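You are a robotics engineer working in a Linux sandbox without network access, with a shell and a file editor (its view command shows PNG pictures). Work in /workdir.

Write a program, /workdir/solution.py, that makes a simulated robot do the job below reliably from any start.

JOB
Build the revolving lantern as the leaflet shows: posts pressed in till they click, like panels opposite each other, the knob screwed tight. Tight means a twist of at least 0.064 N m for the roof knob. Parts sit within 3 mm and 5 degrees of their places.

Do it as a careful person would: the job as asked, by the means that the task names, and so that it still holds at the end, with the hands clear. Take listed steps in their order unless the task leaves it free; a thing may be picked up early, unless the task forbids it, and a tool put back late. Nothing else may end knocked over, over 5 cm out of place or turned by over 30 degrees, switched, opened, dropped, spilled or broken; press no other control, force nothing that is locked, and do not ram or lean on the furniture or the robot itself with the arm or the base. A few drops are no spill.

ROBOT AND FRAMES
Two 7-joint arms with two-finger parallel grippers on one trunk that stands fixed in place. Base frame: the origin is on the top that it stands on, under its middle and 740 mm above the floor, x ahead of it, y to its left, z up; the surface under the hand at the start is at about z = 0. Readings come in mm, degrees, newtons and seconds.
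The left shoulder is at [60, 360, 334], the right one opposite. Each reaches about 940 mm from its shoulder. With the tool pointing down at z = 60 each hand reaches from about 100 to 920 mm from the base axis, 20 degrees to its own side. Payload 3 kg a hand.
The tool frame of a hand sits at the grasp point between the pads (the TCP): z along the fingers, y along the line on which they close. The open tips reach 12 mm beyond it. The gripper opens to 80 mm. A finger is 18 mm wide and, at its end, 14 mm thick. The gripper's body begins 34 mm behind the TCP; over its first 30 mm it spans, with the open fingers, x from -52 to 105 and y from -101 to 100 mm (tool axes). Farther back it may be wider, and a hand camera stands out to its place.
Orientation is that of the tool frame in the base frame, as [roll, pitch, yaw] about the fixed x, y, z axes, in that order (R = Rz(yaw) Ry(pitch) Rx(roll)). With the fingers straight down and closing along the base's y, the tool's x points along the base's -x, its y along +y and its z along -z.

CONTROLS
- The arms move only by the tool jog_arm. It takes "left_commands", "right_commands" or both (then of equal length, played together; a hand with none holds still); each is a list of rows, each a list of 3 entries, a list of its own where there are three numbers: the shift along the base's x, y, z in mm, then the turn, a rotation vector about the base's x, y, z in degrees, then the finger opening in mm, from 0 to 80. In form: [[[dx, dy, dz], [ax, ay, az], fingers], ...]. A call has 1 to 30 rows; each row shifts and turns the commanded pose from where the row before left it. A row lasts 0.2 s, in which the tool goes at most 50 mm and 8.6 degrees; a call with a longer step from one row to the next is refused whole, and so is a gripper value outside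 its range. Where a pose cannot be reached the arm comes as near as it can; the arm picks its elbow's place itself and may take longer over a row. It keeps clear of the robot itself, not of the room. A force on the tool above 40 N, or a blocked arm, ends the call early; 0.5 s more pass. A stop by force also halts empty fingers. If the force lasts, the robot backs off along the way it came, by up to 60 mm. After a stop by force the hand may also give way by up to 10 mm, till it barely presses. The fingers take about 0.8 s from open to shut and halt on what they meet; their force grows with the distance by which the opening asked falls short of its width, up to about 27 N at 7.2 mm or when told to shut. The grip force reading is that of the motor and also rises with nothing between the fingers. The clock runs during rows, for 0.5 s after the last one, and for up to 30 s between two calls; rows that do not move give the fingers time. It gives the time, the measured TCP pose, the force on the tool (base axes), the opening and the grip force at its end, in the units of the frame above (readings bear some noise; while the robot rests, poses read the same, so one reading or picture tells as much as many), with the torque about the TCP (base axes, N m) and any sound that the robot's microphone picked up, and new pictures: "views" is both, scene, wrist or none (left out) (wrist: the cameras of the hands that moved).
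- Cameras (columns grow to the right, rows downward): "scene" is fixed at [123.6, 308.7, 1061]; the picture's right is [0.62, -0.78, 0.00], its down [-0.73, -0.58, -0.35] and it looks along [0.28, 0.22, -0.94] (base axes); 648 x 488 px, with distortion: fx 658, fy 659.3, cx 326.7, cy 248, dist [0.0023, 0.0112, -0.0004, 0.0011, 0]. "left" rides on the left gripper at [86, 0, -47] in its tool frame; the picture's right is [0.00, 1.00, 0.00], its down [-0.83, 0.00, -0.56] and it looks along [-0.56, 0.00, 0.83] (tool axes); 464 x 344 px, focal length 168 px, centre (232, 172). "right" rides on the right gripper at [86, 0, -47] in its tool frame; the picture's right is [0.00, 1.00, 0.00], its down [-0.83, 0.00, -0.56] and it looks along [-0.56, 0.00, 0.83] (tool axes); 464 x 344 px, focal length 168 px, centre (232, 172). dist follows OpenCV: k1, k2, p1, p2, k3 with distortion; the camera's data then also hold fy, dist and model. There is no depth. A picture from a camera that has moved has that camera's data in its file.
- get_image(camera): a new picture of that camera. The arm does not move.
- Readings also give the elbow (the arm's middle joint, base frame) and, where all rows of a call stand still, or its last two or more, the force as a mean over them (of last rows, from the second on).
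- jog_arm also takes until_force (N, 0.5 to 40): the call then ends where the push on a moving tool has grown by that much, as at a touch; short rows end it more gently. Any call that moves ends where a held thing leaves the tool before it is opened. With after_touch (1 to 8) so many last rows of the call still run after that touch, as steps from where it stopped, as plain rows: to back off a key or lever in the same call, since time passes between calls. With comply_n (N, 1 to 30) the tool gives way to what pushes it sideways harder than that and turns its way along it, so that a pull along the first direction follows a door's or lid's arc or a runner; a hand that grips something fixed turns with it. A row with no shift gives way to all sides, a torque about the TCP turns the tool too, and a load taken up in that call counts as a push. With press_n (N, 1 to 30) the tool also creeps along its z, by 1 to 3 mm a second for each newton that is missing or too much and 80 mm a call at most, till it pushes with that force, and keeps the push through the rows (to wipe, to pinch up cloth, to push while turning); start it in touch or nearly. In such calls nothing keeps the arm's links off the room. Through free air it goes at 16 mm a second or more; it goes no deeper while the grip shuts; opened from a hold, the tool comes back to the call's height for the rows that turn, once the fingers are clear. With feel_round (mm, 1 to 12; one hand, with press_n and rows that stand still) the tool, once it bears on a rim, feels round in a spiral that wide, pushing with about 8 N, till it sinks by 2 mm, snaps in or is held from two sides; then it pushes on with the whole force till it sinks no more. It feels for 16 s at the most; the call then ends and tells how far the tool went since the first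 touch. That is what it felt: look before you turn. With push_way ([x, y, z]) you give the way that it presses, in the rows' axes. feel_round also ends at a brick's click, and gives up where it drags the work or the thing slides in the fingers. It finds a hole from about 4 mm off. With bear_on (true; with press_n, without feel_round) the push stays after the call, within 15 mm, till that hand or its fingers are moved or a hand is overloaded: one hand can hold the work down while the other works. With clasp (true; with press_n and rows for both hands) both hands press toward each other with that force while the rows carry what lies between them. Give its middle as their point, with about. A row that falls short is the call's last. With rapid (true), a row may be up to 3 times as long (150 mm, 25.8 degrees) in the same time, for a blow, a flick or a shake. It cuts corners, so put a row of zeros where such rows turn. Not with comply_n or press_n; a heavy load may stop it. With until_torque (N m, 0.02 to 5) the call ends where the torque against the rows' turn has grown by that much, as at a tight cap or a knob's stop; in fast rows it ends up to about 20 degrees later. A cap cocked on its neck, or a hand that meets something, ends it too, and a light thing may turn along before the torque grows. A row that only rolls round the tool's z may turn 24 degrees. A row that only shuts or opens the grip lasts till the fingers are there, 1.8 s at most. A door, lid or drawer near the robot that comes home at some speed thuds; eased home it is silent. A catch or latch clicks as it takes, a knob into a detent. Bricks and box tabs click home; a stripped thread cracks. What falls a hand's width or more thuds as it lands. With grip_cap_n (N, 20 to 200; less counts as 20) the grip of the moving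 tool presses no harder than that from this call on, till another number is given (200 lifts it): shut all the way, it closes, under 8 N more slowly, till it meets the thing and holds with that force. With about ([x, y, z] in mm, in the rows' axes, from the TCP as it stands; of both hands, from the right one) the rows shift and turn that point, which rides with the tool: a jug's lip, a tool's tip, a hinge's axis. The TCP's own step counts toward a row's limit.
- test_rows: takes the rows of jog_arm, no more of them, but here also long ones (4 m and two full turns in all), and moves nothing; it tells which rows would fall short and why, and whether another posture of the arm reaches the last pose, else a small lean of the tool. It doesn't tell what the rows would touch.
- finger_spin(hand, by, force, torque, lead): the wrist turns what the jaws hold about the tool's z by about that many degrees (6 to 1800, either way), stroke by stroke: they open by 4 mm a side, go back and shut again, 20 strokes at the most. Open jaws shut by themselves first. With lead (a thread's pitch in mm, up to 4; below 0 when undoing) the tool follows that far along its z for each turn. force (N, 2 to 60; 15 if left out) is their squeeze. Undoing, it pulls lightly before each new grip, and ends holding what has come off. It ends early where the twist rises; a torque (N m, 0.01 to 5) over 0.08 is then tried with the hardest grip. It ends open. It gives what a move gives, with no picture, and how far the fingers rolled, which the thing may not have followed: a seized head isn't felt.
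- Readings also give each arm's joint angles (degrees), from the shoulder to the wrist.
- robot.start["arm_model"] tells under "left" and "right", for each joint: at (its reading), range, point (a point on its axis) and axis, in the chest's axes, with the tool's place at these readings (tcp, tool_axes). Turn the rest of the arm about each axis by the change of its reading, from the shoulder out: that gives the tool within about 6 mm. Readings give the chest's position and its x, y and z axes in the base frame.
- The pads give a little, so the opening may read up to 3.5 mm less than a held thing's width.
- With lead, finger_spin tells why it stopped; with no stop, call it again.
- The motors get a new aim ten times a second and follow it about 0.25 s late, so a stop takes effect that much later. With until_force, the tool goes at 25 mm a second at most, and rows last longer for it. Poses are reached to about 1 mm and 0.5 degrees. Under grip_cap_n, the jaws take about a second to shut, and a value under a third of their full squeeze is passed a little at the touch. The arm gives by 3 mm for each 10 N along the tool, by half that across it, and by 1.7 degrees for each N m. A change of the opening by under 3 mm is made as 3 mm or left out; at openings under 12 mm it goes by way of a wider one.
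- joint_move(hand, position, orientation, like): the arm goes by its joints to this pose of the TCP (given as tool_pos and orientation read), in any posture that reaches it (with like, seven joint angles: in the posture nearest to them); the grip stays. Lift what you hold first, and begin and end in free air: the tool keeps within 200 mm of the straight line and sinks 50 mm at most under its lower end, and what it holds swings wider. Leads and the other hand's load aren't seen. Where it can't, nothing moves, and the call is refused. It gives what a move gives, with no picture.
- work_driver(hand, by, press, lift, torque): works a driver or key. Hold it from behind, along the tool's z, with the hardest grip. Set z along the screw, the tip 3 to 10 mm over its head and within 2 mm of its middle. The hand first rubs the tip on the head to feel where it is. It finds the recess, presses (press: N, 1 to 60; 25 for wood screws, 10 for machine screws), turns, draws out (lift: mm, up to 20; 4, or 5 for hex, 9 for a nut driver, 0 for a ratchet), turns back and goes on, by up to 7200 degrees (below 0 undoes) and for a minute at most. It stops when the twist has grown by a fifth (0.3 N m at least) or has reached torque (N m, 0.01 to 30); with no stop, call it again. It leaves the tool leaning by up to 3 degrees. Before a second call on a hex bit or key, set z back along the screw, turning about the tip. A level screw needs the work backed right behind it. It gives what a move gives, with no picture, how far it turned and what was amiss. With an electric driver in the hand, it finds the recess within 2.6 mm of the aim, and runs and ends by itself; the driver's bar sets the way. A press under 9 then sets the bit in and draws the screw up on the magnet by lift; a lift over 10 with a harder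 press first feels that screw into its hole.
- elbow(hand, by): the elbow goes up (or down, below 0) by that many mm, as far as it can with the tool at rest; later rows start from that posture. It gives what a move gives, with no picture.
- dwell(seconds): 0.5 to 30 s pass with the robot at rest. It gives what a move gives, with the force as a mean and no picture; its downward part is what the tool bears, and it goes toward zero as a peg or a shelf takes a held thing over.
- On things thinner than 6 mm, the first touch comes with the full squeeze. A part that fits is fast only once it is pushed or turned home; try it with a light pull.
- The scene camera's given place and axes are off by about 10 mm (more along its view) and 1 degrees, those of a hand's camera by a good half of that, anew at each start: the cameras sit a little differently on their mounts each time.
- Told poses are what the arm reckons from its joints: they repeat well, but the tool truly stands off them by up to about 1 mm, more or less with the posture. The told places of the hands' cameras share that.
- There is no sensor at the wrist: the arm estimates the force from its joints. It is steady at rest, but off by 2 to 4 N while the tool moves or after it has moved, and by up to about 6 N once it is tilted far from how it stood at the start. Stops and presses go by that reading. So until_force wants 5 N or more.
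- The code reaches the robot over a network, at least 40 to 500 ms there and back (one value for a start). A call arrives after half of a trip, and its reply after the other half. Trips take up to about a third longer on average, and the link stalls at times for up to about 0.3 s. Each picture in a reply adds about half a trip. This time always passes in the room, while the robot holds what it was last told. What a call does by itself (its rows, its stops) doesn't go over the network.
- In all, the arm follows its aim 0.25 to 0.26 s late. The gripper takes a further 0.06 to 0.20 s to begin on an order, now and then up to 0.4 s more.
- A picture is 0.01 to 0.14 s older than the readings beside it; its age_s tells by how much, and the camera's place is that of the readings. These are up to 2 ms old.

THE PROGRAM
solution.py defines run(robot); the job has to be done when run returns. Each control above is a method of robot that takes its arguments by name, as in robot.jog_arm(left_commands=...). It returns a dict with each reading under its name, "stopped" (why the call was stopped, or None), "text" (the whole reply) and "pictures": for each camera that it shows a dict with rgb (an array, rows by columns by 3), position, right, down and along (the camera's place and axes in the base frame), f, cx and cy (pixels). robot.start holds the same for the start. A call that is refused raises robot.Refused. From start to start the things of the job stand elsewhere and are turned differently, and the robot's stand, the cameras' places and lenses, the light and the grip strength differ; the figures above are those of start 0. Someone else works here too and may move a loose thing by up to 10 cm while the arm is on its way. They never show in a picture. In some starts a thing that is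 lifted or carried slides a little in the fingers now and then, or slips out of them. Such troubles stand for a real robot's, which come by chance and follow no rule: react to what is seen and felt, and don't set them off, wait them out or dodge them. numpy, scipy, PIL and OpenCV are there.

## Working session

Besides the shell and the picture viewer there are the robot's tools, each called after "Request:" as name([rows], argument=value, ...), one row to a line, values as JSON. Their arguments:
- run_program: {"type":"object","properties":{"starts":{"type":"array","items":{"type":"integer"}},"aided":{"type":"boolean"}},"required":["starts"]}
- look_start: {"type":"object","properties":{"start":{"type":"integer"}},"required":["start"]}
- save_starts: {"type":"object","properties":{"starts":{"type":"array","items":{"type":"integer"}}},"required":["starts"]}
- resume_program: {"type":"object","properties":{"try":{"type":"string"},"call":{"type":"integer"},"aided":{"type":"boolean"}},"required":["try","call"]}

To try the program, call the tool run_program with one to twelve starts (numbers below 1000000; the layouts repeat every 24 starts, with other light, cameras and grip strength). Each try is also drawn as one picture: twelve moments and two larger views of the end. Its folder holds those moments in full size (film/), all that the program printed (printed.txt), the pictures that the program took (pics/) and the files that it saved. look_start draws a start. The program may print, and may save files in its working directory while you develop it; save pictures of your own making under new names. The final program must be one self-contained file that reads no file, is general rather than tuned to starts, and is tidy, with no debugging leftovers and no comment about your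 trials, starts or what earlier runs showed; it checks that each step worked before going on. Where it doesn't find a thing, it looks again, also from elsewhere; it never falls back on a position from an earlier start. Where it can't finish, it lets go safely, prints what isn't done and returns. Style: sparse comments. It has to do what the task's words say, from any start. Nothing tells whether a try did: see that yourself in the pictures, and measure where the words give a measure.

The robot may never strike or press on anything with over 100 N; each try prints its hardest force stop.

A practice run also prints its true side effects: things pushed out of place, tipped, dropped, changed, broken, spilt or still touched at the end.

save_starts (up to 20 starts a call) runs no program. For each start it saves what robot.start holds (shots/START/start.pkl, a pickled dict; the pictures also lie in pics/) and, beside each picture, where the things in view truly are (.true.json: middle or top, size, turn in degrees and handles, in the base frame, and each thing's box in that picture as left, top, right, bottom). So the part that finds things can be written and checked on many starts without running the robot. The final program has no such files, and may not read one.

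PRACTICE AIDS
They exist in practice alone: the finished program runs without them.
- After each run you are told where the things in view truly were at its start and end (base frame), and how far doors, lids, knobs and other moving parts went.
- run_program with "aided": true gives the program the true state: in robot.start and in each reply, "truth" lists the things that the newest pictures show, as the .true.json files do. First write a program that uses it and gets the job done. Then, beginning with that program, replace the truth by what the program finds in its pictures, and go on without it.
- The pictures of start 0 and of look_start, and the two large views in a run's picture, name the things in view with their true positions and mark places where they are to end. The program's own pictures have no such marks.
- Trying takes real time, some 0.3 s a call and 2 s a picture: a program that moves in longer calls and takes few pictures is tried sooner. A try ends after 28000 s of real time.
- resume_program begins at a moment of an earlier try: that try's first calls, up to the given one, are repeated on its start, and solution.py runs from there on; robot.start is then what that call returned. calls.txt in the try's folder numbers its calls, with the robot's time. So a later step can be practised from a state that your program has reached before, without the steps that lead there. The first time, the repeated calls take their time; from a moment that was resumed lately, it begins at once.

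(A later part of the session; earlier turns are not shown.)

```bash
cd /workdir; cat src/g_handle.py
```

```text
# ---------------------------------------------------------------- handling

class Load:
    """A thing in the fingers, with its frame in the tool's."""

    def __init__(self, arm, thing, held, slant):
        self.arm, self.thing, self.gap = arm, thing, arm.gap
        self.held = self.origin = held
        self.source, self.slant, self.slid, self.clicked = thing.frame, slant, 0.0, False
        width = GRIPS[thing.grip][1]
        self.least = arm.opening + 1.3 if thing.grip == "drum" else max(1.2, min(self.gap - 2.5, 0.7 * self.gap, width - 4))

    @property
    def frame(self):
        return self.arm.tool @ self.held


# Grasp points in the part's frame (the surest first), its width there, the opening to come with, the hand's tilts,
# and the yaws at which the part looks alike.
ROUND, SQUARE = np.arange(0, 360, 10), np.arange(0, 360, 90)
GRIPS = {"lamp": ([(0, 0, 21), (0, 0, 21)], 36, 52, (0, -12, 12, -18, -25, -34, -42, -47, 24), ROUND),
         "spindle": ([(0, 0, 76), (0, 0, 102.5)], 6, 26, (0, -12, 12, -24, -34, -44), ROUND),
         "drum": ([(0, 0, 39)], 56, 76, (0, -12, 12), ROUND),
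         "post": ([(0, 0, 108), (0, 0, 114)], 18, 36, (0, -10, 10, -20, -35), SQUARE),
         "panel": ([(0, 0, 91), (0, 0, 101), (0, 0, 115)], 3, 18, (0, -10, 10, -20), (0, 180)),
         "frame": ([(0, 54, 12.3)], 28, 48, (0, -10, 10, -20, -32), SQUARE),
         "roof": ([(0, 0, 55.5)], 22, 42, (0, -10, 10, -20), SQUARE),
         "knob": ([(0, 0, 14.5)], 26, 44, (0,), ROUND),
         "tip": ([(0, 0, 71)], 4, 22, (0, -10, 10), ROUND)}


def tip_depth(tilt):
    return 12 * np.cos(np.radians(tilt)) + 9 * abs(np.sin(np.radians(tilt)))


def grasps(thing):
    """Tool poses in the part's frame, each with its price."""
    kind = thing.grip
    points, _, _, tilts, _ = GRIPS[kind]
    yaws = {"frame": (0, 180), "roof": (0, 15, -15, 30, -30)}.get(kind, (0,))
    for (rank, point), tilt, yaw in itertools.product(enumerate(points), tilts, yaws):
        shift = np.zeros(3)
        if kind in ("lamp", "frame", "roof", "tip") or (kind == "spindle" and rank):
            shift[[0, 2]] = -(10 - 9 * rank if kind == "lamp" else 6) * np.sin(np.radians(tilt)), tip_depth(tilt) - 12
        yield pose(point + turn((0, 0, yaw)) @ shift, downward(yaw, tilt)), 3 * rank ** 2 + abs(tilt) / 12 + abs(wrap(yaw, 180)) / 30
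    if thing.fallen and kind in RODS:
        lean = lean_of(thing.frame)
        for z, tilt in itertools.product((112, 100) if kind == "post" else (74, 64), (45, 50, 35, 20, 0, -20)):
            aside = max(least_height(tilt - lean) - apply(thing.frame, (0, 0, z))[2], 0)
            if aside < 11.5:
                yield pose((-aside, 0, z), downward(0, tilt)), abs(tilt) / 12 + aside / 4


def shut_to(thing, held):
    """The opening to ask for. The drum's wall is only eased in, and the spindle's tip is fenced, not squeezed."""
    if thing.grip == "drum":
        return 44 if abs(held[1, 2]) > 0.5 else 51
    return 5.5 if thing.grip == "tip" else 0


def knee(tool):
    """How far a hand has to go straight up to be clear of what it has gripped."""
    return 42 if tool[2, 3] > 70 else 18


def raised(tool, rise, slant):
    """The pose `rise` further up a way that starts between the fingers and then leans by `slant`."""
    between = UP - tool[2, 1] * tool[:3, 1]
    aside = min(rise, knee(tool)) * (between / max(between[2], 0.3) - UP) * (1, 1, 0)
    return moved(tool, rise * UP + aside + np.interp(rise, (knee(tool), 108), (0, 90)) * slant)


class Handler:
    def __init__(self, robot):
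        self.robot = robot
        self.arms = [Arm(robot, hand) for hand in HANDS]
        self.things, self.base, self.active, self.load = [], None, None, None
        self.clutter = np.zeros(GRID.shape[:2], np.float32)
        self.shunned, self.hindered, self.doubts, self.caution = [], [], [], 0.0
        self.body = (robot_shape([arm.shoulder for arm in self.arms]), np.eye(4))

    def note(self, *words, **data):
        pass

    def space(self, *without):
        return Space(height_map([(t.shape, t.frame) for t in self.things if t not in without]), self.clutter)

    def around(self, position, *without, radius=260):
        return [self.body] + [(t.shape, t.frame) for t in self.things
                              if t not in without and np.linalg.norm(t.place[:2] - position[:2]) < radius]

    def polar(self, arm, bearing, radius, z, tilt=0.0):
        return pose(arm.shoulder * (1, 1, 0) + turn((0, 0, bearing)) @ (radius, 0, z), downward(bearing, tilt))

    def travel(self, arm, goal, height=260.0, look=False):
        route = self.way(arm, goal, height)
        if route is None:
            height = max(height, 300) + 60
            arm.go(moved(arm.tool, max(height - arm.tool[2, 3], 1) * UP))
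            self.note("JOINT MOVE", arm.refusal, arm=arm)
            arm.swing(moved(goal, max(height - goal[2, 3], 0) * UP))
        else:
            arm.go(*route[:-1])
        self.check_load()
        if arm.reading["stopped"]:
            self.note("BUMP", arm=arm)
            self.caution += 40
            raise Blocked("the %s hand met something on its way" % arm.hand)
        arm.raise_elbow()
        self.settle(arm, goal, look)

    def way(self, arm, goal, height, start=(), onward=()):
        """A route through `start` to the goal that clears all things and that the arm can follow, also `onward`."""
        here, load = start[-1] if start else arm.tool, self.load
        space = self.space(*[load.thing] if load else [])
        carried = load.thing.points(load.held) if load and load.arm is arm else NOTHING
        inward, ahead = unit((arm.shoulder - here[:3, 3]) * (1, 1, 0)), np.array([1.0, 0, 0])
        routes, height = [], height + self.caution
        for detour, side, reach, least in ((0, ahead, 2000, 230), (0, ahead, 520, 230), (90, ahead, 2000, 230), (130, inward, 2000, 230),
                                           (180, ahead, 2000, 230), (200, inward, 2000, 0), (200, unit(inward + ahead), 2000, 0)):
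            lead = [here, moved(here, detour * side)]
            rise = max(space.headroom(lead, arm.opening, carried), min(height, least)) - here[2, 3]
            lead = [moved(tool, max(rise, 0) * UP) for tool in lead]
            z = max(height, space.headroom(arm.arc(lead[1], goal, height, reach), arm.opening, carried))
            route = lead * (detour > 0) + arm.arc(lead[1], goal, z, reach) + [goal]
            routes.append((z + 25 * (reach < 2000) + 2 * detour, route))
        for _, route in sorted(routes, key=lambda entry: entry[0]):
            if arm.reaches(list(start) + route + list(onward)):
                return route
        return None

    def settle(self, arm, goal, look=False, **options):
        for _ in range(3):
            arm.go(goal, step=35, rest=1, look=look, **options)
            self.check_load()
            if apart(arm.tool, goal) < 3 and not arm.reading["stopped"]:
                return
            if arm.reading["stopped"]:
                break
        self.note("short", arm=arm)
        raise Blocked("the %s hand could not get to %s" % (arm.hand, goal[:3, 3].round()))

    def park(self, arm):
        self.unwind(arm)
        self.travel(arm, self.polar(arm, 150 if arm.hand == "left" else -100, 480, 360, -30), 360)
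        self.unwind(arm, 75 if arm.hand == "left" else 20)

    def unwind(self, arm, twist=75):
        """Brings an elbow that has swung out back over its shoulder."""
        self.note("posture", arm.hand, arm.swivel(), arm.joints.round(), arm.solve([arm.tool])[0][0].round())
        if (arm.swivel() > 85 or abs(arm.joints[2]) > twist) and not self.load:
            arm.go(moved(arm.tool, max(380 - arm.tool[2, 3], 1) * UP))
            bearing, radius = arm.bearing(arm.tool[:3, 3])
            if arm.tool[2, 3] > 300:
                with contextlib.suppress(Blocked):
                    arm.swing(self.polar(arm, bearing, np.clip(radius, 440, 560), 380, -10))
            self.note("UNWOUND", arm.hand, arm.swivel(), arm.joints.round(), arm=arm)

    def use(self, arm):
        if self.active not in (None, arm):
            self.park(self.active)
        self.active = arm
        self.unwind(arm)

    def rate(self, arm, tools, gap, space, top, carried=None):
        """The prices of coming down to the tool poses from the height `top`, a row for each way, and the ways' slants."""
        tools = np.array(tools)
        own, cost = arm.strain(tools), np.full(len(tools), 80.0)
        if (own < 20).any():
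            cost[own < 20] = space.cost(arm, tools[own < 20], gap)
        bearing, radius = self.arms[0].bearing(tools[:, :3, 3])
        prices, slants = np.full((4, len(tools)), 99.0), np.zeros((4, len(tools), 3))
        for row, side in enumerate((None, 0, 65, -65)):
            which = np.flatnonzero((cost < 50) & (side is None or (radius < 290) & (carried is not None)))
            if not len(which):
                break
            if row:
                angle = np.radians(bearing + side)
                slants[row] = 0.9 * np.column_stack([np.cos(angle), np.sin(angle), 0 * angle])
            rises = (18, 45, 75, 108, 200) if row else (45, 100, 200)
            way = np.array([raised(tools[k], np.clip(top - tools[k, 2, 3], 0, rise), slants[row, k])
                            for rise in rises for k in which])
            strain = np.maximum(own[which], arm.strain(way).reshape(len(rises), -1).max(0))
            passing = space.cost(arm, way, gap, carried).reshape(len(rises), -1).max(0) + 0.8 if row else 0
            prices[row, which] = strain + 60 * (strain >= 20) + np.maximum(cost[which], passing) + 0.8 * (row > 0)
        return prices, slants

    def pick(self, options, test):
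        """What `test` gives for the cheapest option (price, arm, tool, slant, ...) that passes it."""
        def mark(arm, tool, slant):
            return np.concatenate([[arm.shoulder[1]], 1.6 * tool[:3, :3].ravel(), tool[:3, 3] / 60, slant])

        options = [option for option in options if option[0] < 56]
        marks = np.reshape([mark(*option[1:4]) for option in options], (-1, 16))
        prices = np.array([option[0] for option in options])
        for entry in self.shunned:
            prices += 15 * np.exp(-0.5 * ((marks - mark(*entry)) ** 2).sum(1))
        for _ in range(min(len(options), 90)):
            k = prices.argmin()
            result = test(*options[k][1:])
            self.note("==" if result else "  no", options[k][1].hand, float(options[k][0]), "tilt %.0f yaw %.0f" % (180 - lean_of(options[k][2]), yaw_of(options[k][2])),
                      options[k][3][:2], "" if result else options[k][1].refusal[22:])
            if result:
                return result
            prices += 3 * np.exp(-((marks - marks[k]) ** 2).sum(1))
            prices[k] = np.inf
        return None

    def refit(self, thing, views, shift=3.0, reaches=(6, 4, 2, 2), frame=None):
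        """The share of the thing's edges that the views show near where it was, and its frame there."""
        frame = thing.frame if frame is None else frame
        x, share, layout = refine(thing.kind, frame, views, self.around(frame[:3, 3], thing), shift, reaches)
        self.note("refit", thing.kind, x, share, entries=layout(x))
        return share, layout(x)[0][3]

    def refit_leaning(self, thing, views):
        """Like refit, for the spindle or the drum in its place, which may have tipped to the wall of the lamp's hole."""
        upright = self.base.frame @ thing.seat
        others = self.around(thing.place, thing, *[t for t in self.things if t.kind == "spindle"])

        def layout(x):
            frame = swayed(upright, x, (0, 0, 29 - thing.seat[2, 3]))
            return [(view, view.camera, thing.shape, frame, others) for view in views]

        starts = [np.zeros(6)] + [np.append(np.zeros(3), turn((0, 0, yaw)) @ (3.5, 0, 0)) for yaw in range(0, 360, 30)]
        x, share, _ = max((fit(layout, (0.5, 0.5, 0.5, 3, 3, 0.1), (3, 2, 2), start) for start in starts), key=lambda entry: entry[1])
        self.note("leaning", thing.kind, x, share, entries=layout(x))
        return share, layout(x)[0][3]

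    def refit_lantern(self, views, shift=2.0, reaches=(5, 3, 2, 2)):
        held = [self.load.thing] if self.load else []
        parts = [self.base] + [t for t in self.things if t.seat is not None and t not in held
                               and t.kind in ("post", "panel", "frame", "roof")]
        others = self.around(self.base.place, *parts, *held) + [(t.shape, self.load.frame) for t in held]
        hiders = [others + [(t.shape, t.frame) for t in parts if t is not part] for part in parts]
        start = moved(self.base.frame, -self.base.place[2] * UP)

        def layout(x):
            frame = swayed(start, x)
            return [(view, view.camera, part.shape, frame if part is self.base else frame @ part.seat, hider)
                    for view in views for part, hider in zip(parts, hiders)]

        x, share, _ = fit(layout, (shift, shift, 0.3, 0.05, 0.05, shift), reaches)
        self.note("lantern", x, share, entries=layout(x))
        return share, swayed(start, x)

    def place_lantern(self, frame):
        self.base.frame = flat(*frame[:3, 3], yaw_of(frame))
        for part in self.things:
            if part.seat is not None:
                part.frame = self.base.frame @ part.seat

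    def refit_held(self, load, view):
        """Measures how the thing lies in the fingers, where it may have slid."""
        thing, panel = load.thing, load.thing.kind == "panel"
        others = self.around(view.tool[:3, 3], thing)
        spin = 2.0 if thing.kind == "roof" else 0.4
        swing = 0.3 if thing.kind in SLIM else 0.8
        down = -view.tool[2, :3] * (1, 0, 1)

        def attempt(slide, pitch, give):
            origin = nudge([*(slide * down), 0, pitch, 0]) @ load.origin
            spread = (0.2, 0.3, give, swing, 0.2, spin) if panel else (0.7 * give, 0.3, 0.7 * give, swing, give, spin)
            x, share, level = fit(lambda x: [(view, view.camera, thing.shape, view.tool @ nudge(x) @ origin, others)],
                                  spread, (4, 3, 2, 2))
            held = nudge(x) @ origin
            if panel:
                level = 0.012 * support(held, 1) + share
            return share + level, share, held

        def support(held, end):
            return np.interp(view.project(apply(view.tool @ held, ends[end]))[1], *supports[end])

        if panel:
            ends, supports = panel_ends(view, load.origin)
        worth, share, held = attempt(0, 0, 1)
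        slides = (0,) if thing.kind == "spindle" else (0, 3, 6, 10, 14, 18, -4)
        pitches = (0,) if panel or thing.kind == "spindle" and down[0] < -0.5 else (0, -5, 5)
        best = max((attempt(slide, pitch, 2) for slide in slides for pitch in pitches), key=lambda entry: entry[0])
        self.note("held", thing.kind, share, worth, best[0], entries=[(view, view.camera, thing.shape, view.tool @ held, others)])
        if best[0] > worth + 0.17 and best[1] > FAIR[thing.kind] - 0.12:
            _, share, held = best
            self.note("SLID", (held @ inverse(load.origin))[:3, 3], turn_of(held @ inverse(load.origin)))
            load.origin, load.slid = held, load.slid + max((held - load.origin)[:3, 3] @ down, 0)
        if panel:
            pitch = max(np.arange(-9, 9, 0.2), key=lambda p: support(nudge([0, 0, 0, 0, p, 0]) @ held, 0) - 0.5 * abs(p))
            held = nudge([0, 0, 0, 0, np.sign(pitch) * max(abs(pitch) - 0.3, 0), 0]) @ held
            self.note("  pitch", pitch)
        if share > FAIR[thing.kind] - 0.15:
            load.held = held
        self.check(load)

    def plan(self, thing, seats):
        """Ways to take the thing, each with the ways to bring it to one of the frames `seats`."""
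        _, width, opening, _, alike = GRIPS[thing.grip]
        space, plans = self.space(thing), []
        for arm, (grasp, price) in itertools.product(self.arms, grasps(thing)):
            holds = [flat(yaw=yaw) @ grasp for yaw in alike]
            top = 170 + grasp[2, 3]
            tools = thing.frame @ np.array(holds)
            if (tools[:, 2, 2] > -0.5).all():
                continue
            take, slants = self.rate(arm, tools, opening, space, top, thing.points(inverse(grasp)))
            roll = np.abs(tools[:, 2, 1])
            take += 30 * (1 - roll / roll.max()) if thing.grip == "tip" else 25 * roll * thing.fallen
            if take.min() > 56:
                continue
            give = self.rate(arm, [seat @ hold for seat in seats for hold in holds], width + 12, space, top)[0][0]
            goals = [seats[j // len(holds)] @ holds[j % len(holds)] for j in np.argsort(give)[:6] if give[j] < 56]
            price += give.min() + 0.2 * (arm is not self.active) + 15 * self.hindered.count((arm, thing))
            plans += [(price + take[row, i], arm, tools[i], slants[row, i], top, goals)
                      for row, i in np.argwhere(take < 56)]
        return plans

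    def feasible(self, arm, grasp, slant, top, goals):
        """Asks the robot whether it reaches all the way down to the grasp and on to one of the goals."""
        self.use(arm)
        way = [raised(grasp, rise, slant) for rise in (max(top - grasp[2, 3], 130), 108, 55, knee(grasp))]
        there = self.way(arm, way[0], 200, onward=way[1:] + [grasp] + way[::-1])
        for goal in goals if there else []:
            if self.way(arm, goal, top, there):
                return arm, grasp, slant, top, goal
        return None

    def choose(self, thing, seats, most=56):
        return self.pick([plan for plan in self.plan(thing, seats) if plan[0] < most], self.feasible)

    def seize(self, arm, thing, grasp, slant, top, opening=None):
        """Comes down on the thing with some looks at it and grips it."""
        arm.opening = float(opening or GRIPS[thing.grip][2])
        views, planned, hold = [], thing.frame, inverse(thing.frame) @ grasp
        above = raised(grasp, max(top - grasp[2, 3], 130), slant)
        for side in (70, -70) * (thing.kind in SLIM and not thing.fallen):
            aside = moved(above, side * above[:3, 1])
            if not views and arm.strain([aside])[0] < 10 and self.way(arm, aside, 200):
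                self.travel(arm, aside, 200, look=True)
                views.append(arm.view())
        self.travel(arm, above, 200)
        arm.make_way([raised(grasp, rise, slant) for rise in (108, 80, 55, knee(grasp), 0)])
        try:
            for rise, reaches in ((108, (8, 5, 3, 2)), (55, (5, 3, 2, 2))):
                self.settle(arm, raised(thing.frame @ hold, rise, slant), look=True, **({"until_force": 12} if rise < 100 else {}))
                views.append(arm.view())
                share, frame = self.refit(thing, views, reaches=reaches) if thing.seat is None else self.refit_leaning(thing, views)
                if share < FAIR[thing.kind] - 0.15 or apart(frame, planned) > 12:
                    raise Lost(thing, "is not where it was")
                thing.frame = frame
            grasp = thing.frame @ hold
            grasp = moved(grasp, max(2.2 - hand_points([grasp], arm.opening)[0, :, 2].min(), 0) * UP)
            arm.go(raised(grasp, knee(grasp), slant), grasp, step=9, rest=1, until_force=9)
            self.note("down", (inverse(grasp) @ arm.tool)[:3, 3], arm=arm)
            if apart(arm.tool, grasp) > 4.5:
                raise Blocked("the %s hand was stopped over the %s" % (arm.hand, thing.kind))
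        except Failed as trouble:
            if isinstance(trouble, Blocked):
                self.shunned.append((arm, grasp, slant))
            self.withdraw(arm, thing.frame @ hold, slant)
            raise Lost(thing, "could not be reached: %s" % trouble)
        held = inverse(arm.tool) @ thing.frame
        arm.grip(shut_to(thing, held))
        self.note("shut", arm=arm)
        held[1, 3] -= apply(held, hold[:3, 3])[1]
        self.load = Load(arm, thing, held, slant)
        return self.load

    def withdraw(self, arm, grasp, slant):
        rises = [rise for rise in (knee(grasp), 108, 170) if rise > arm.tool[2, 3] - grasp[2, 3]]
        arm.go(arm.tool, *[raised(grasp, rise, slant) for rise in rises], step=30)

    def take(self, arm, thing, grasp, slant, top, opening=None):
        """Grips the thing and lifts the hand to the height `top`."""
        load, grasp = self.seize(arm, thing, grasp, slant, top, opening), arm.tool
        try:
            self.check_load()
            if thing.kind in SLIM and not thing.fallen and lean_of(thing.frame) > 1.5:
                load.source = flat(*thing.place, yaw_of(thing.frame))
                grasp = load.source @ inverse(load.held)
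                arm.go(grasp, step=3, swing=1.5, rest=1)
            arm.go(raised(grasp, knee(grasp), slant), raised(grasp, knee(grasp) + 8, slant), step=7, look=bool(thing.holder))
            self.check_load()
            if thing.holder and self.holder_hangs(load):
                self.set_down(load)
                raise Lost(thing, "is stuck in its holder")
            arm.go(raised(grasp, 108, slant), raised(grasp, max(top - grasp[2, 3], 109), slant), step=30)
            self.check_load()
        except Lost:
            arm.opening = float(opening or GRIPS[thing.grip][2])
            self.withdraw(arm, grasp, slant)
            raise
        return load

    def holder_hangs(self, load):
        holder, view = load.thing.holder, load.arm.view()
        others = [(load.thing.shape, load.frame)] + self.around(holder.place, holder, load.thing)
        stays, hangs = (refine_group([(holder.shape, np.eye(4))], frame, [view], others, (5, 5, 2, 3, 3, 3), reaches=(9, 6, 3, 2))[0]
                        for frame in (holder.frame, load.frame @ inverse(load.source) @ holder.frame))
        self.note("holder", stays, hangs)
        return hangs > max(stays + 0.1, 0.6)

    def check_load(self):
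        load = self.load
        if load and load.arm.gap < load.least:
            self.load = None
            self.note("LOST", load.thing.kind, arm=load.arm)
            load.thing.frame = flat(*load.frame[:2, 3])
            raise Lost(load.thing, "is not in the fingers")

    def release(self, rise=60.0):
        load, self.load = self.load, None
        arm, load.thing.frame = load.arm, load.frame
        arm.grip(load.gap + (10 if load.thing.kind == "panel" else 14))
        arm.go(moved(arm.tool, rise * UP), step=15, look=True)

    def put_back(self, load):
        """Sets the held thing down where it was taken from."""
        arm, goal = load.arm, load.source @ inverse(load.held)
        arm.go(moved(arm.tool, max(250 - arm.tool[2, 3], 1) * UP), step=15)
        self.travel(arm, raised(goal, 130, load.slant), max(goal[2, 3] + 170, 250))
        arm.go(raised(goal, 108, load.slant), raised(goal, knee(goal), load.slant), step=8, until_force=7)
        self.set_down(load)
        self.withdraw(arm, goal, load.slant)

    def set_down(self, load):
        load.arm.go(moved(load.source @ inverse(load.held), -UP), step=8, until_force=7)
        self.load, load.thing.frame = None, load.source
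        load.arm.grip(load.gap + 14)

    def back_off(self):
        """Sets down what is held, in its old place if that can be done, and lifts the hand clear."""
        arm = self.active
        try:
            if self.load:
                self.put_back(self.load)
        except Failed:
            if self.load:
                arm.go(moved(arm.tool, (15 - arm.tool[2, 3]) * UP), step=8, until_force=6)
                self.release()
        arm.go(moved(arm.tool, max(240 - arm.tool[2, 3], 1) * UP), step=25, until_force=15)
```

```bash
cd /workdir; cat src/g_look.py src/g_right.py
```

```text
# ---------------------------------------------------------------- looking around

# Hand, bearing and distance from its shoulder of the looks over the table.
OVERLOOKS = (("right", 45, 430), ("right", 72, 560), ("left", -38, 420), ("left", 15, 400), ("left", 62, 400))
SPARE_LOOKS = (("left", 35, 520), ("left", -10, 540), ("left", -60, 540), ("left", -75, 380), ("right", 20, 430))


class Finder(Handler):
    def overlook(self, hand, bearing, radius):
        arm = self.arms[HANDS.index(hand)]
        self.use(arm)
        arm.opening = 0.0
        self.travel(arm, self.polar(arm, bearing, radius, 310, -28), 310, look=True)
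        return arm.view()

    def look_at(self, arm, target, sides, distances, tilt):
        """Views of the target from about those sides and distances, as far as the arm gets there."""
        space, views = self.space(), []
        options = list(itertools.product((0, -20, 20, -40, 40), (0, -12, -24, 12, -36), distances))
        for side in sides:
            tools = []
            for offset, tip, distance in options:
                axes = downward(arm.bearing(target)[0] + arm.sense * (side + offset), tip)
                tools.append(pose(target - axes @ (distance * MOUNT_AXES[:, 2] + MOUNT), axes))
            price = self.rate(arm, tools, arm.opening, space, 300)[0][0]
            price += np.abs(np.subtract(options, (0, tilt, distances[0]))) @ (1 / 40, 1 / 30, 1 / 50)
            for k in np.argsort(price)[:25]:
                height = max(240, min(arm.tool[2, 3], 300))
                if price[k] < 20 and self.way(arm, tools[k], height, onward=[moved(tools[k], 100 * UP)]):
                    self.travel(arm, tools[k], height, look=True)
                    views.append(arm.view())
                    break
        return views

    def calibrate(self, arm):
        """Finds how the hand camera sits on its mount, from three close looks at the base, and gives those."""
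        base = self.base
        self.use(arm)
        for _ in range(3):
            arm.opening = 80.0
            views = self.look_at(arm, apply(base.frame, (0, 0, BASE_TOP)), (-80, 30, 140), (165, 200, 240), -6)
            others = self.around(base.place, base)

            def layout(x):
                frame = swayed(base.frame, np.array([x[6], x[7], 0, 0, 0, x[8]]))
                return [(view, view.told @ nudge(x[:6]), base.shape, frame, others) for view in views]

            x, share, _ = fit(layout, (8, 8, 8, 1, 1, 1, 8, 8, 4), (20, 14, 10, 6, 4, 2, 2))
            self.note("lens", arm.hand, x, share, entries=layout(x))
            if share > 0.7 and len(views) > 1:
                arm.lens, base.frame = x[:6], layout(x)[0][3]
                return views
            self.find(base, 0)
        raise Failed("the %s camera could not be set by the base" % arm.hand)

    def correct(self, views):
        for view in views:
            view.camera = view.told @ nudge(self.arms[HANDS.index(view.hand)].lens)

    def align(self, views):
        """Refines the mounts of both cameras together with the places of the base, the frame and the roof."""
        large = self.things[:3]
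        pairs = [(view, k, self.around(thing.place, thing)) for view in views for k, thing in enumerate(large)
                 if view.inside(view.project(thing.place), 20)]

        def frames(x):
            return [swayed(thing.frame, np.insert(free, 2, [0, 0, 0])) for thing, free in zip(large, x[12:].reshape(3, 3))]

        def layout(x):
            lenses, places = {hand: nudge(x[6 * k:]) for k, hand in enumerate(HANDS)}, frames(x)
            return [(view, view.told @ lenses[view.hand], large[k].shape, places[k], others) for view, k, others in pairs]

        start = np.concatenate([arm.lens for arm in self.arms] + [np.zeros(9)])
        x, share, _ = fit(layout, (8, 8, 8, 1, 1, 1) * 2 + (8, 8, 4) * 3, (12, 9, 7, 5, 4, 3, 2, 2), start)
        self.note("align", x, share, entries=layout(x))
        for arm, lens in zip(self.arms, x[:12].reshape(2, 6)):
            arm.lens = lens
        for thing, frame in zip(large, frames(x)):
            thing.frame = frame
        self.correct(views)

    def take_stock(self, views):
        """Finds all parts and the room between them; gives the poorest match, which is 0 if a part is missing."""
        survey, things, poorest = Survey(views, [self.body]), [], 1.0
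        table = survey.table()
        for kind in ("base", "frame", "roof", "rack", "stand", "drum", "lamp", "knob"):
            thing = Thing(kind)
            contents = [Thing(part, None, colour, thing, slot) for part, slot, colour in CONTENTS.get(kind, [])]
            share, thing.frame = survey.locate(kind, table > 0, contents, fallen=kind == "knob")
            poorest = min(poorest, share)
            self.note("stock", kind, np.round(survey.last[:2], 2).tolist())
            if thing.frame is None:
                return 0.0
            for part in contents:
                part.frame = thing.frame @ part.slot
            if kind == "stand":
                contents.sort(key=lambda panel: survey.yellowness(panel.frame, [(t.shape, t.frame) for t in contents if t is not panel]))
                for panel, colour in zip(contents, ("red", "red", "yellow", "yellow")):
                    panel.colour = colour
            for part in [thing] + contents:
                survey.cover(part.shape, part.frame)
                things.append(part)
        self.things, self.base, self.table, self.clutter = things, things[0], table > 0, survey.clutter(table)
        return poorest

    def survey(self):
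        for arm in self.arms:
            arm.opening = 0.0
            arm.go(moved(arm.tool, max(360 - arm.tool[2, 3], 1) * UP))
        self.active, spares = self.arms[0], list(SPARE_LOOKS)
        views = [self.overlook(*spot) for spot in OVERLOOKS]
        while not self.take_stock(views):
            if not spares:
                raise Failed("not all parts of the kit are to be seen")
            views.append(self.overlook(*spares.pop(0)))
        close = [view for arm in sorted(self.arms, key=lambda arm: arm is not self.active) for view in self.calibrate(arm)]
        self.correct(views)
        self.note("survey", entries=[(v, v.camera, self.base.shape, self.base.frame, []) for v in views])
        for again in itertools.count():
            base = self.base.frame
            poorest = self.take_stock(views)
            self.base.frame = base
            self.align(views + close)
            if again and (poorest > 0.48 or not spares):
                break
            if again:
                views.append(self.overlook(*spares.pop(0)))

    def search_holder(self, thing, views):
        """Finds the rack or the stand anew if it is in view but not where it was."""
        holder = thing.holder
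        contents = [t for t in self.things if t.holder is holder and t is not thing]
        views = [view for view in views if view.inside(view.project(holder.place), 30) and apart(view.camera, holder.frame) < 450]
        others = self.around(holder.place, thing, holder, *contents, radius=400)
        parts = [(holder.shape, np.eye(4))] + [(t.shape, t.slot) for t in contents]
        if len(views) < 2 or refine_group(parts, holder.frame, views, others, (3, 3, 0.01, 0.01, 0.01, 2))[0] > 0.5:
            return
        survey = Survey(views, others)
        frame = survey.locate(holder.kind, np.linalg.norm(GRID - holder.place[:2], axis=2) < 130, contents + [thing], 0.55)[1]
        self.note("search", holder.kind, np.round(survey.last[:3], 2).tolist(), None if frame is None else frame[:3, 3])
        if frame is not None:
            holder.frame = frame
            for part in contents + [thing]:
                part.frame = frame @ part.slot

    def search_lantern(self, views):
        """Finds the half-built lantern by its edges, near where it stood."""
        home, fits = self.base.frame, []
        for shift in sorted(lattice(range(-100, 101, 20), range(-100, 101, 20), [0]), key=np.linalg.norm)[:97]:
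            self.place_lantern(moved(home, shift))
            fits.append(self.refit_lantern(views, 8.0, (12, 8, 4, 2)))
            if fits[-1][0] > 0.75:
                break
        share, frame = max(fits, key=lambda entry: entry[0])
        self.place_lantern(frame if share > 0.55 else home)
        return share > 0.55

    def search(self, thing, views, region, least):
        """Sets the thing's frame if the views show it in the region."""
        if thing is self.base and any(t.seat is not None for t in self.things) and self.search_lantern(views):
            return True
        if thing.holder:
            self.search_holder(thing, views)
        unknown = [thing] + [t for t in self.things if thing is self.base and t.seat is not None]
        others, results = self.around(thing.place, *unknown, radius=2000), []
        if thing.kind in OUTLINES:
            alike = [(t.shape, t.frame) for t in self.things if t is not thing and t.kind in OUTLINES[thing.kind][4]]
            seeds = [thing.frame] + ([thing.holder.frame @ thing.slot] if thing.holder else [])
            results = Survey(views, [self.body] + alike).anyhow(thing.kind, region, seeds, others)
        elif thing.place[2] > 3 and not thing.fallen:
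            share, frame = self.refit(thing, views)
            if share > FAIR[thing.kind] and apart(views[0].camera, frame) < 400:
                results = [(1.0, share, frame)]
        survey = Survey(views, others)
        frame = survey.locate(thing.kind, region, least=least, fallen=thing.kind in FALLEN, results=results)[1]
        self.note("search", thing.kind, np.round(survey.last[:4], 2).tolist(), None if frame is None else frame[:3, 3],
                  entries=[(v, v.camera, thing.shape, thing.frame if frame is None else frame, survey.known) for v in views])
        if frame is None:
            return False
        if thing.kind == "panel":
            frame = survey.right_way_up(frame, thing.colour) if frame[2, 2] < 0.7 else frame
        elif thing.kind not in SLIM and lean_of(frame) < 8 and frame[2, 3] < 6:
            frame = flat(*apply(frame, (0, 0, 10))[:2], 0, yaw_of(frame))
        if thing is self.base:
            self.place_lantern(frame @ flat(yaw=90 * round(wrap(yaw_of(thing.frame) - yaw_of(frame)) / 90)))
        else:
            thing.frame = frame
        return True

    def search_near(self, thing, least):
        target, views = apply(thing.frame, (0, 0, MIDDLE.get(thing.kind, 0))), []
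        target[2] = np.clip(target[2], 20, 70)
        for arm in sorted(self.arms, key=lambda arm: arm is not self.active):
            if len(views) < 2:
                self.use(arm)
                arm.opening = 80.0
                views += self.look_at(arm, target, (-70, 30, 130), (235, 280, 330), -6 if thing.kind == "lamp" else -18)
        near = np.linalg.norm(GRID - target[:2], axis=2) < 220
        return bool(views) and self.search(thing, views, self.table & near, least)

    def find(self, thing, least=0.55):
        """Looks for a thing that has got away: round its last place, and then all over the table."""
        if self.search_near(thing, least):
            return
        views = []
        for spots in (OVERLOOKS, SPARE_LOOKS):
            views += [self.overlook(*spot) for spot in spots]
            if self.search(thing, views, self.table, 0.0) and self.search_near(thing, least):
                return
        raise Failed("the %s is not to be found" % thing.kind)


# ---------------------------------------------------------------- things that lie on their side or their head

FACINGS = np.arange(0, 360, 15)


def turning_ways(thing):
    """The hand's yaw from the thing's heading, its tilts for taking and for setting down, the grip's place along
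    the thing, and a price. Equal tilts only carry the thing elsewhere."""
    lean = lean_of(thing.frame)
    if not thing.fallen:
        return [(yaw, tilt, tilt, 0, 0) for yaw in FACINGS for tilt in (-24, -36, -46, -50)]
    if thing.kind in RODS:
        return [(yaw, tilt, tilt + sign * 5 * round((lean - 90) / 5), along, abs(along) / 15)
                for yaw, sign in ((0, 1), (180, -1)) for tilt in (0, -24, 20, -40) for along in (0, 15, -25, 40)]
    wanted = 78 if lean > 135 or thing.kind == "drum" else 62
    tips = [(first, second, 0, 0.3 * abs(second - first - wanted))
            for first in (-34, -40, -46) for second in (22, 29, 36) if abs(second - first - wanted) < 8]
    ways = [(yaw, *tip) for yaw in (FACINGS if lean > 135 else [0]) for tip in tips]
    ways += [(180, second, first, 0, price) for first, second, _, price in tips]
    for yaw, tilt in itertools.product(FACINGS, (0, -24, -36, -46, -50)):
        crosswise = abs(wrap(yaw, 180)) > 29 and lean < 135
        ways.append((yaw, tilt, tilt, 5 * (crosswise and thing.kind == "knob"),
                     (abs(wrap(yaw, 90)) / 6 + 2 * crosswise) * (lean < 135) + 2 * (tilt < -46)))
    return ways


class Righter(Finder):
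    def clearance(self, *without):
        """For each cell of the table, the distance to the nearest thing or edge."""
        heights = height_map([(t.shape, t.frame) for t in self.things if t not in without])
        free = (np.maximum(heights, self.clutter) < 4) & self.table & (GRID[..., 0] > 70)
        for arm in self.arms:
            free &= arm.bearing(GRID)[1] > 100
        return cv2.distanceTransform(free.astype(np.uint8), cv2.DIST_L2, 5) * CELL

    def open_spots(self, free):
        radii = np.array([arm.bearing(GRID)[1] for arm in self.arms])
        worth, spots = np.minimum(free, 140) - 0.3 * np.maximum(np.abs(radii - 480) - 90, 0).min(0) - 0.5 * np.maximum(280 - radii[0], 0), []
        while len(spots) < 8 and worth.max() > 40:
            spots.append(GRID.reshape(-1, 2)[worth.argmax()])
            worth[np.linalg.norm(GRID - spots[-1], axis=2) < 70] = 0
        return np.reshape(spots, (-1, 2))

    def turnings(self, thing, toll):
        """Plans to take a fallen thing and set it down in the open: turned towards upright, or, for
        the price `toll`, only carried to where it can be turned next."""
        space, free = self.space(thing), self.clearance(thing)
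        spots, ways, slim = self.open_spots(free), turning_ways(thing), thing.kind in RODS
        middle, points = apply(thing.frame, (0, 0, MIDDLE[thing.kind])), thing.points(thing.frame)
        heading, inverted = np.degrees(np.arctan2(thing.frame[1, 2], thing.frame[0, 2])), lean_of(thing.frame) > 135
        forward = np.array([turn((0, 0, facing))[:2, 0] for facing in FACINGS])
        opening = min(GRIPS[thing.kind][2] + 8, 80)

        @functools.cache
        def prices(arm, tilt, ahead=0.0):
            z = max(least_height(tilt), 30 * (thing.kind == "drum"))
            tools = [pose((*spot + ahead * way, z), downward(facing, tilt)) for spot in spots for facing, way in zip(FACINGS, forward)]
            return self.rate(arm, tools, opening, space, 190)[0][0].reshape(len(spots), -1)

        grasps = []
        for yaw, first, _, along, _ in ways:
            axes = downward(heading + yaw, first)
            centre = middle + along * thing.frame[:3, 2] + turn((0, 0, heading + yaw)) @ (0.7 * max(-42 - first, 0), 0, 0)
            centre += min(((points - centre) @ axes[:, 2]).min() + 30, 0) * axes[:, 2] * (not slim)
            grasps.append(pose((*centre[:2], max(centre[2], least_height(first))), axes))
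        room = free[cells(spots[:, None, None] + forward[:, None] * np.linspace(-70, 70, 7)[:, None] * slim)].min(2)
        onward = np.min([prices(arm, -44, 40.0 * slim) for arm in self.arms], 0) + 99 * (room < 25) if len(spots) else None
        plans = []
        for arm in self.arms if len(spots) else []:
            take, slants = self.rate(arm, grasps, opening, space, 190, NOTHING)
            for k in np.flatnonzero(take.min(0) < 40):
                (yaw, first, second, _, price), local = ways[k], apply(inverse(grasps[k]), np.vstack([middle, points]))
                if np.abs(local[:, 1]).max() > 33:
                    continue
                carried = slim or first == second
                give = prices(arm, second) + 0.02 * np.maximum(110 - free[cells(spots)], 0)[:, None]
                if carried and inverted:
                    give = give + onward.min(1, keepdims=True)
                elif carried or inverted:
                    give = give + np.roll(onward, yaw // 15 if carried else 12 * (first > second), 1)
                low = 0.5 - (local @ downward(0, second)[2]).min()
                goals = []
                for i, j in zip(*np.unravel_index(np.argsort(give, None)[:4], give.shape)):
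                    axes = downward(FACINGS[j], second)
                    goals.append(pose((*spots[i] - (axes @ local[0])[:2], max(low, least_height(second))), axes))
                price += toll * carried + give.min() + 0.5 * max(least_height(second) - low, 0)
                plans += [(take[row, k] + price, arm, grasps[k], slants[row, k], 190, goals) for row in range(len(take))]
        return plans

    def prepare(self, thing, seats):
        """A plan to fit the thing, which is first stood up or carried into the open if need be. A post or
        the spindle may be fitted from lying, with a tilted hand."""
        toll = 16
        for _ in range(7):
            movable = thing.kind in FALLEN or thing.kind in RODS and thing.fallen
            direct = thing.kind not in FALLEN or not thing.fallen
            plan = direct and self.choose(thing, seats, 22 if movable and (thing.fallen or thing.kind == "knob") else 56)
            if plan:
                return plan
            plan = movable and self.pick(self.turnings(thing, toll), self.feasible)
            if not plan:
                break
            arm, grasp, slant, top, goal = plan
            toll = 16 if abs(lean_of(goal) - lean_of(grasp)) > 3 else toll + 10
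            width = 2 * np.abs(thing.points(inverse(grasp) @ thing.frame)[:, 1]).max()
            self.note("== stand", 180 - lean_of(goal), goal[:3, 3], width)
            self.take(arm, thing, grasp, slant, top, min(width + 19, 80))
            self.travel(arm, moved(goal, 25 * UP), top)
            arm.go(moved(goal, -UP), step=6, until_force=6)
            self.note("set", arm=arm)
            self.release()
            self.find(thing)
        plan = (thing.kind not in FALLEN or not thing.fallen) and self.choose(thing, seats)
        if not plan:
            self.park(self.active)
            raise Setback("there is no way to bring the %s to its place" % thing.kind)
        return plan
```

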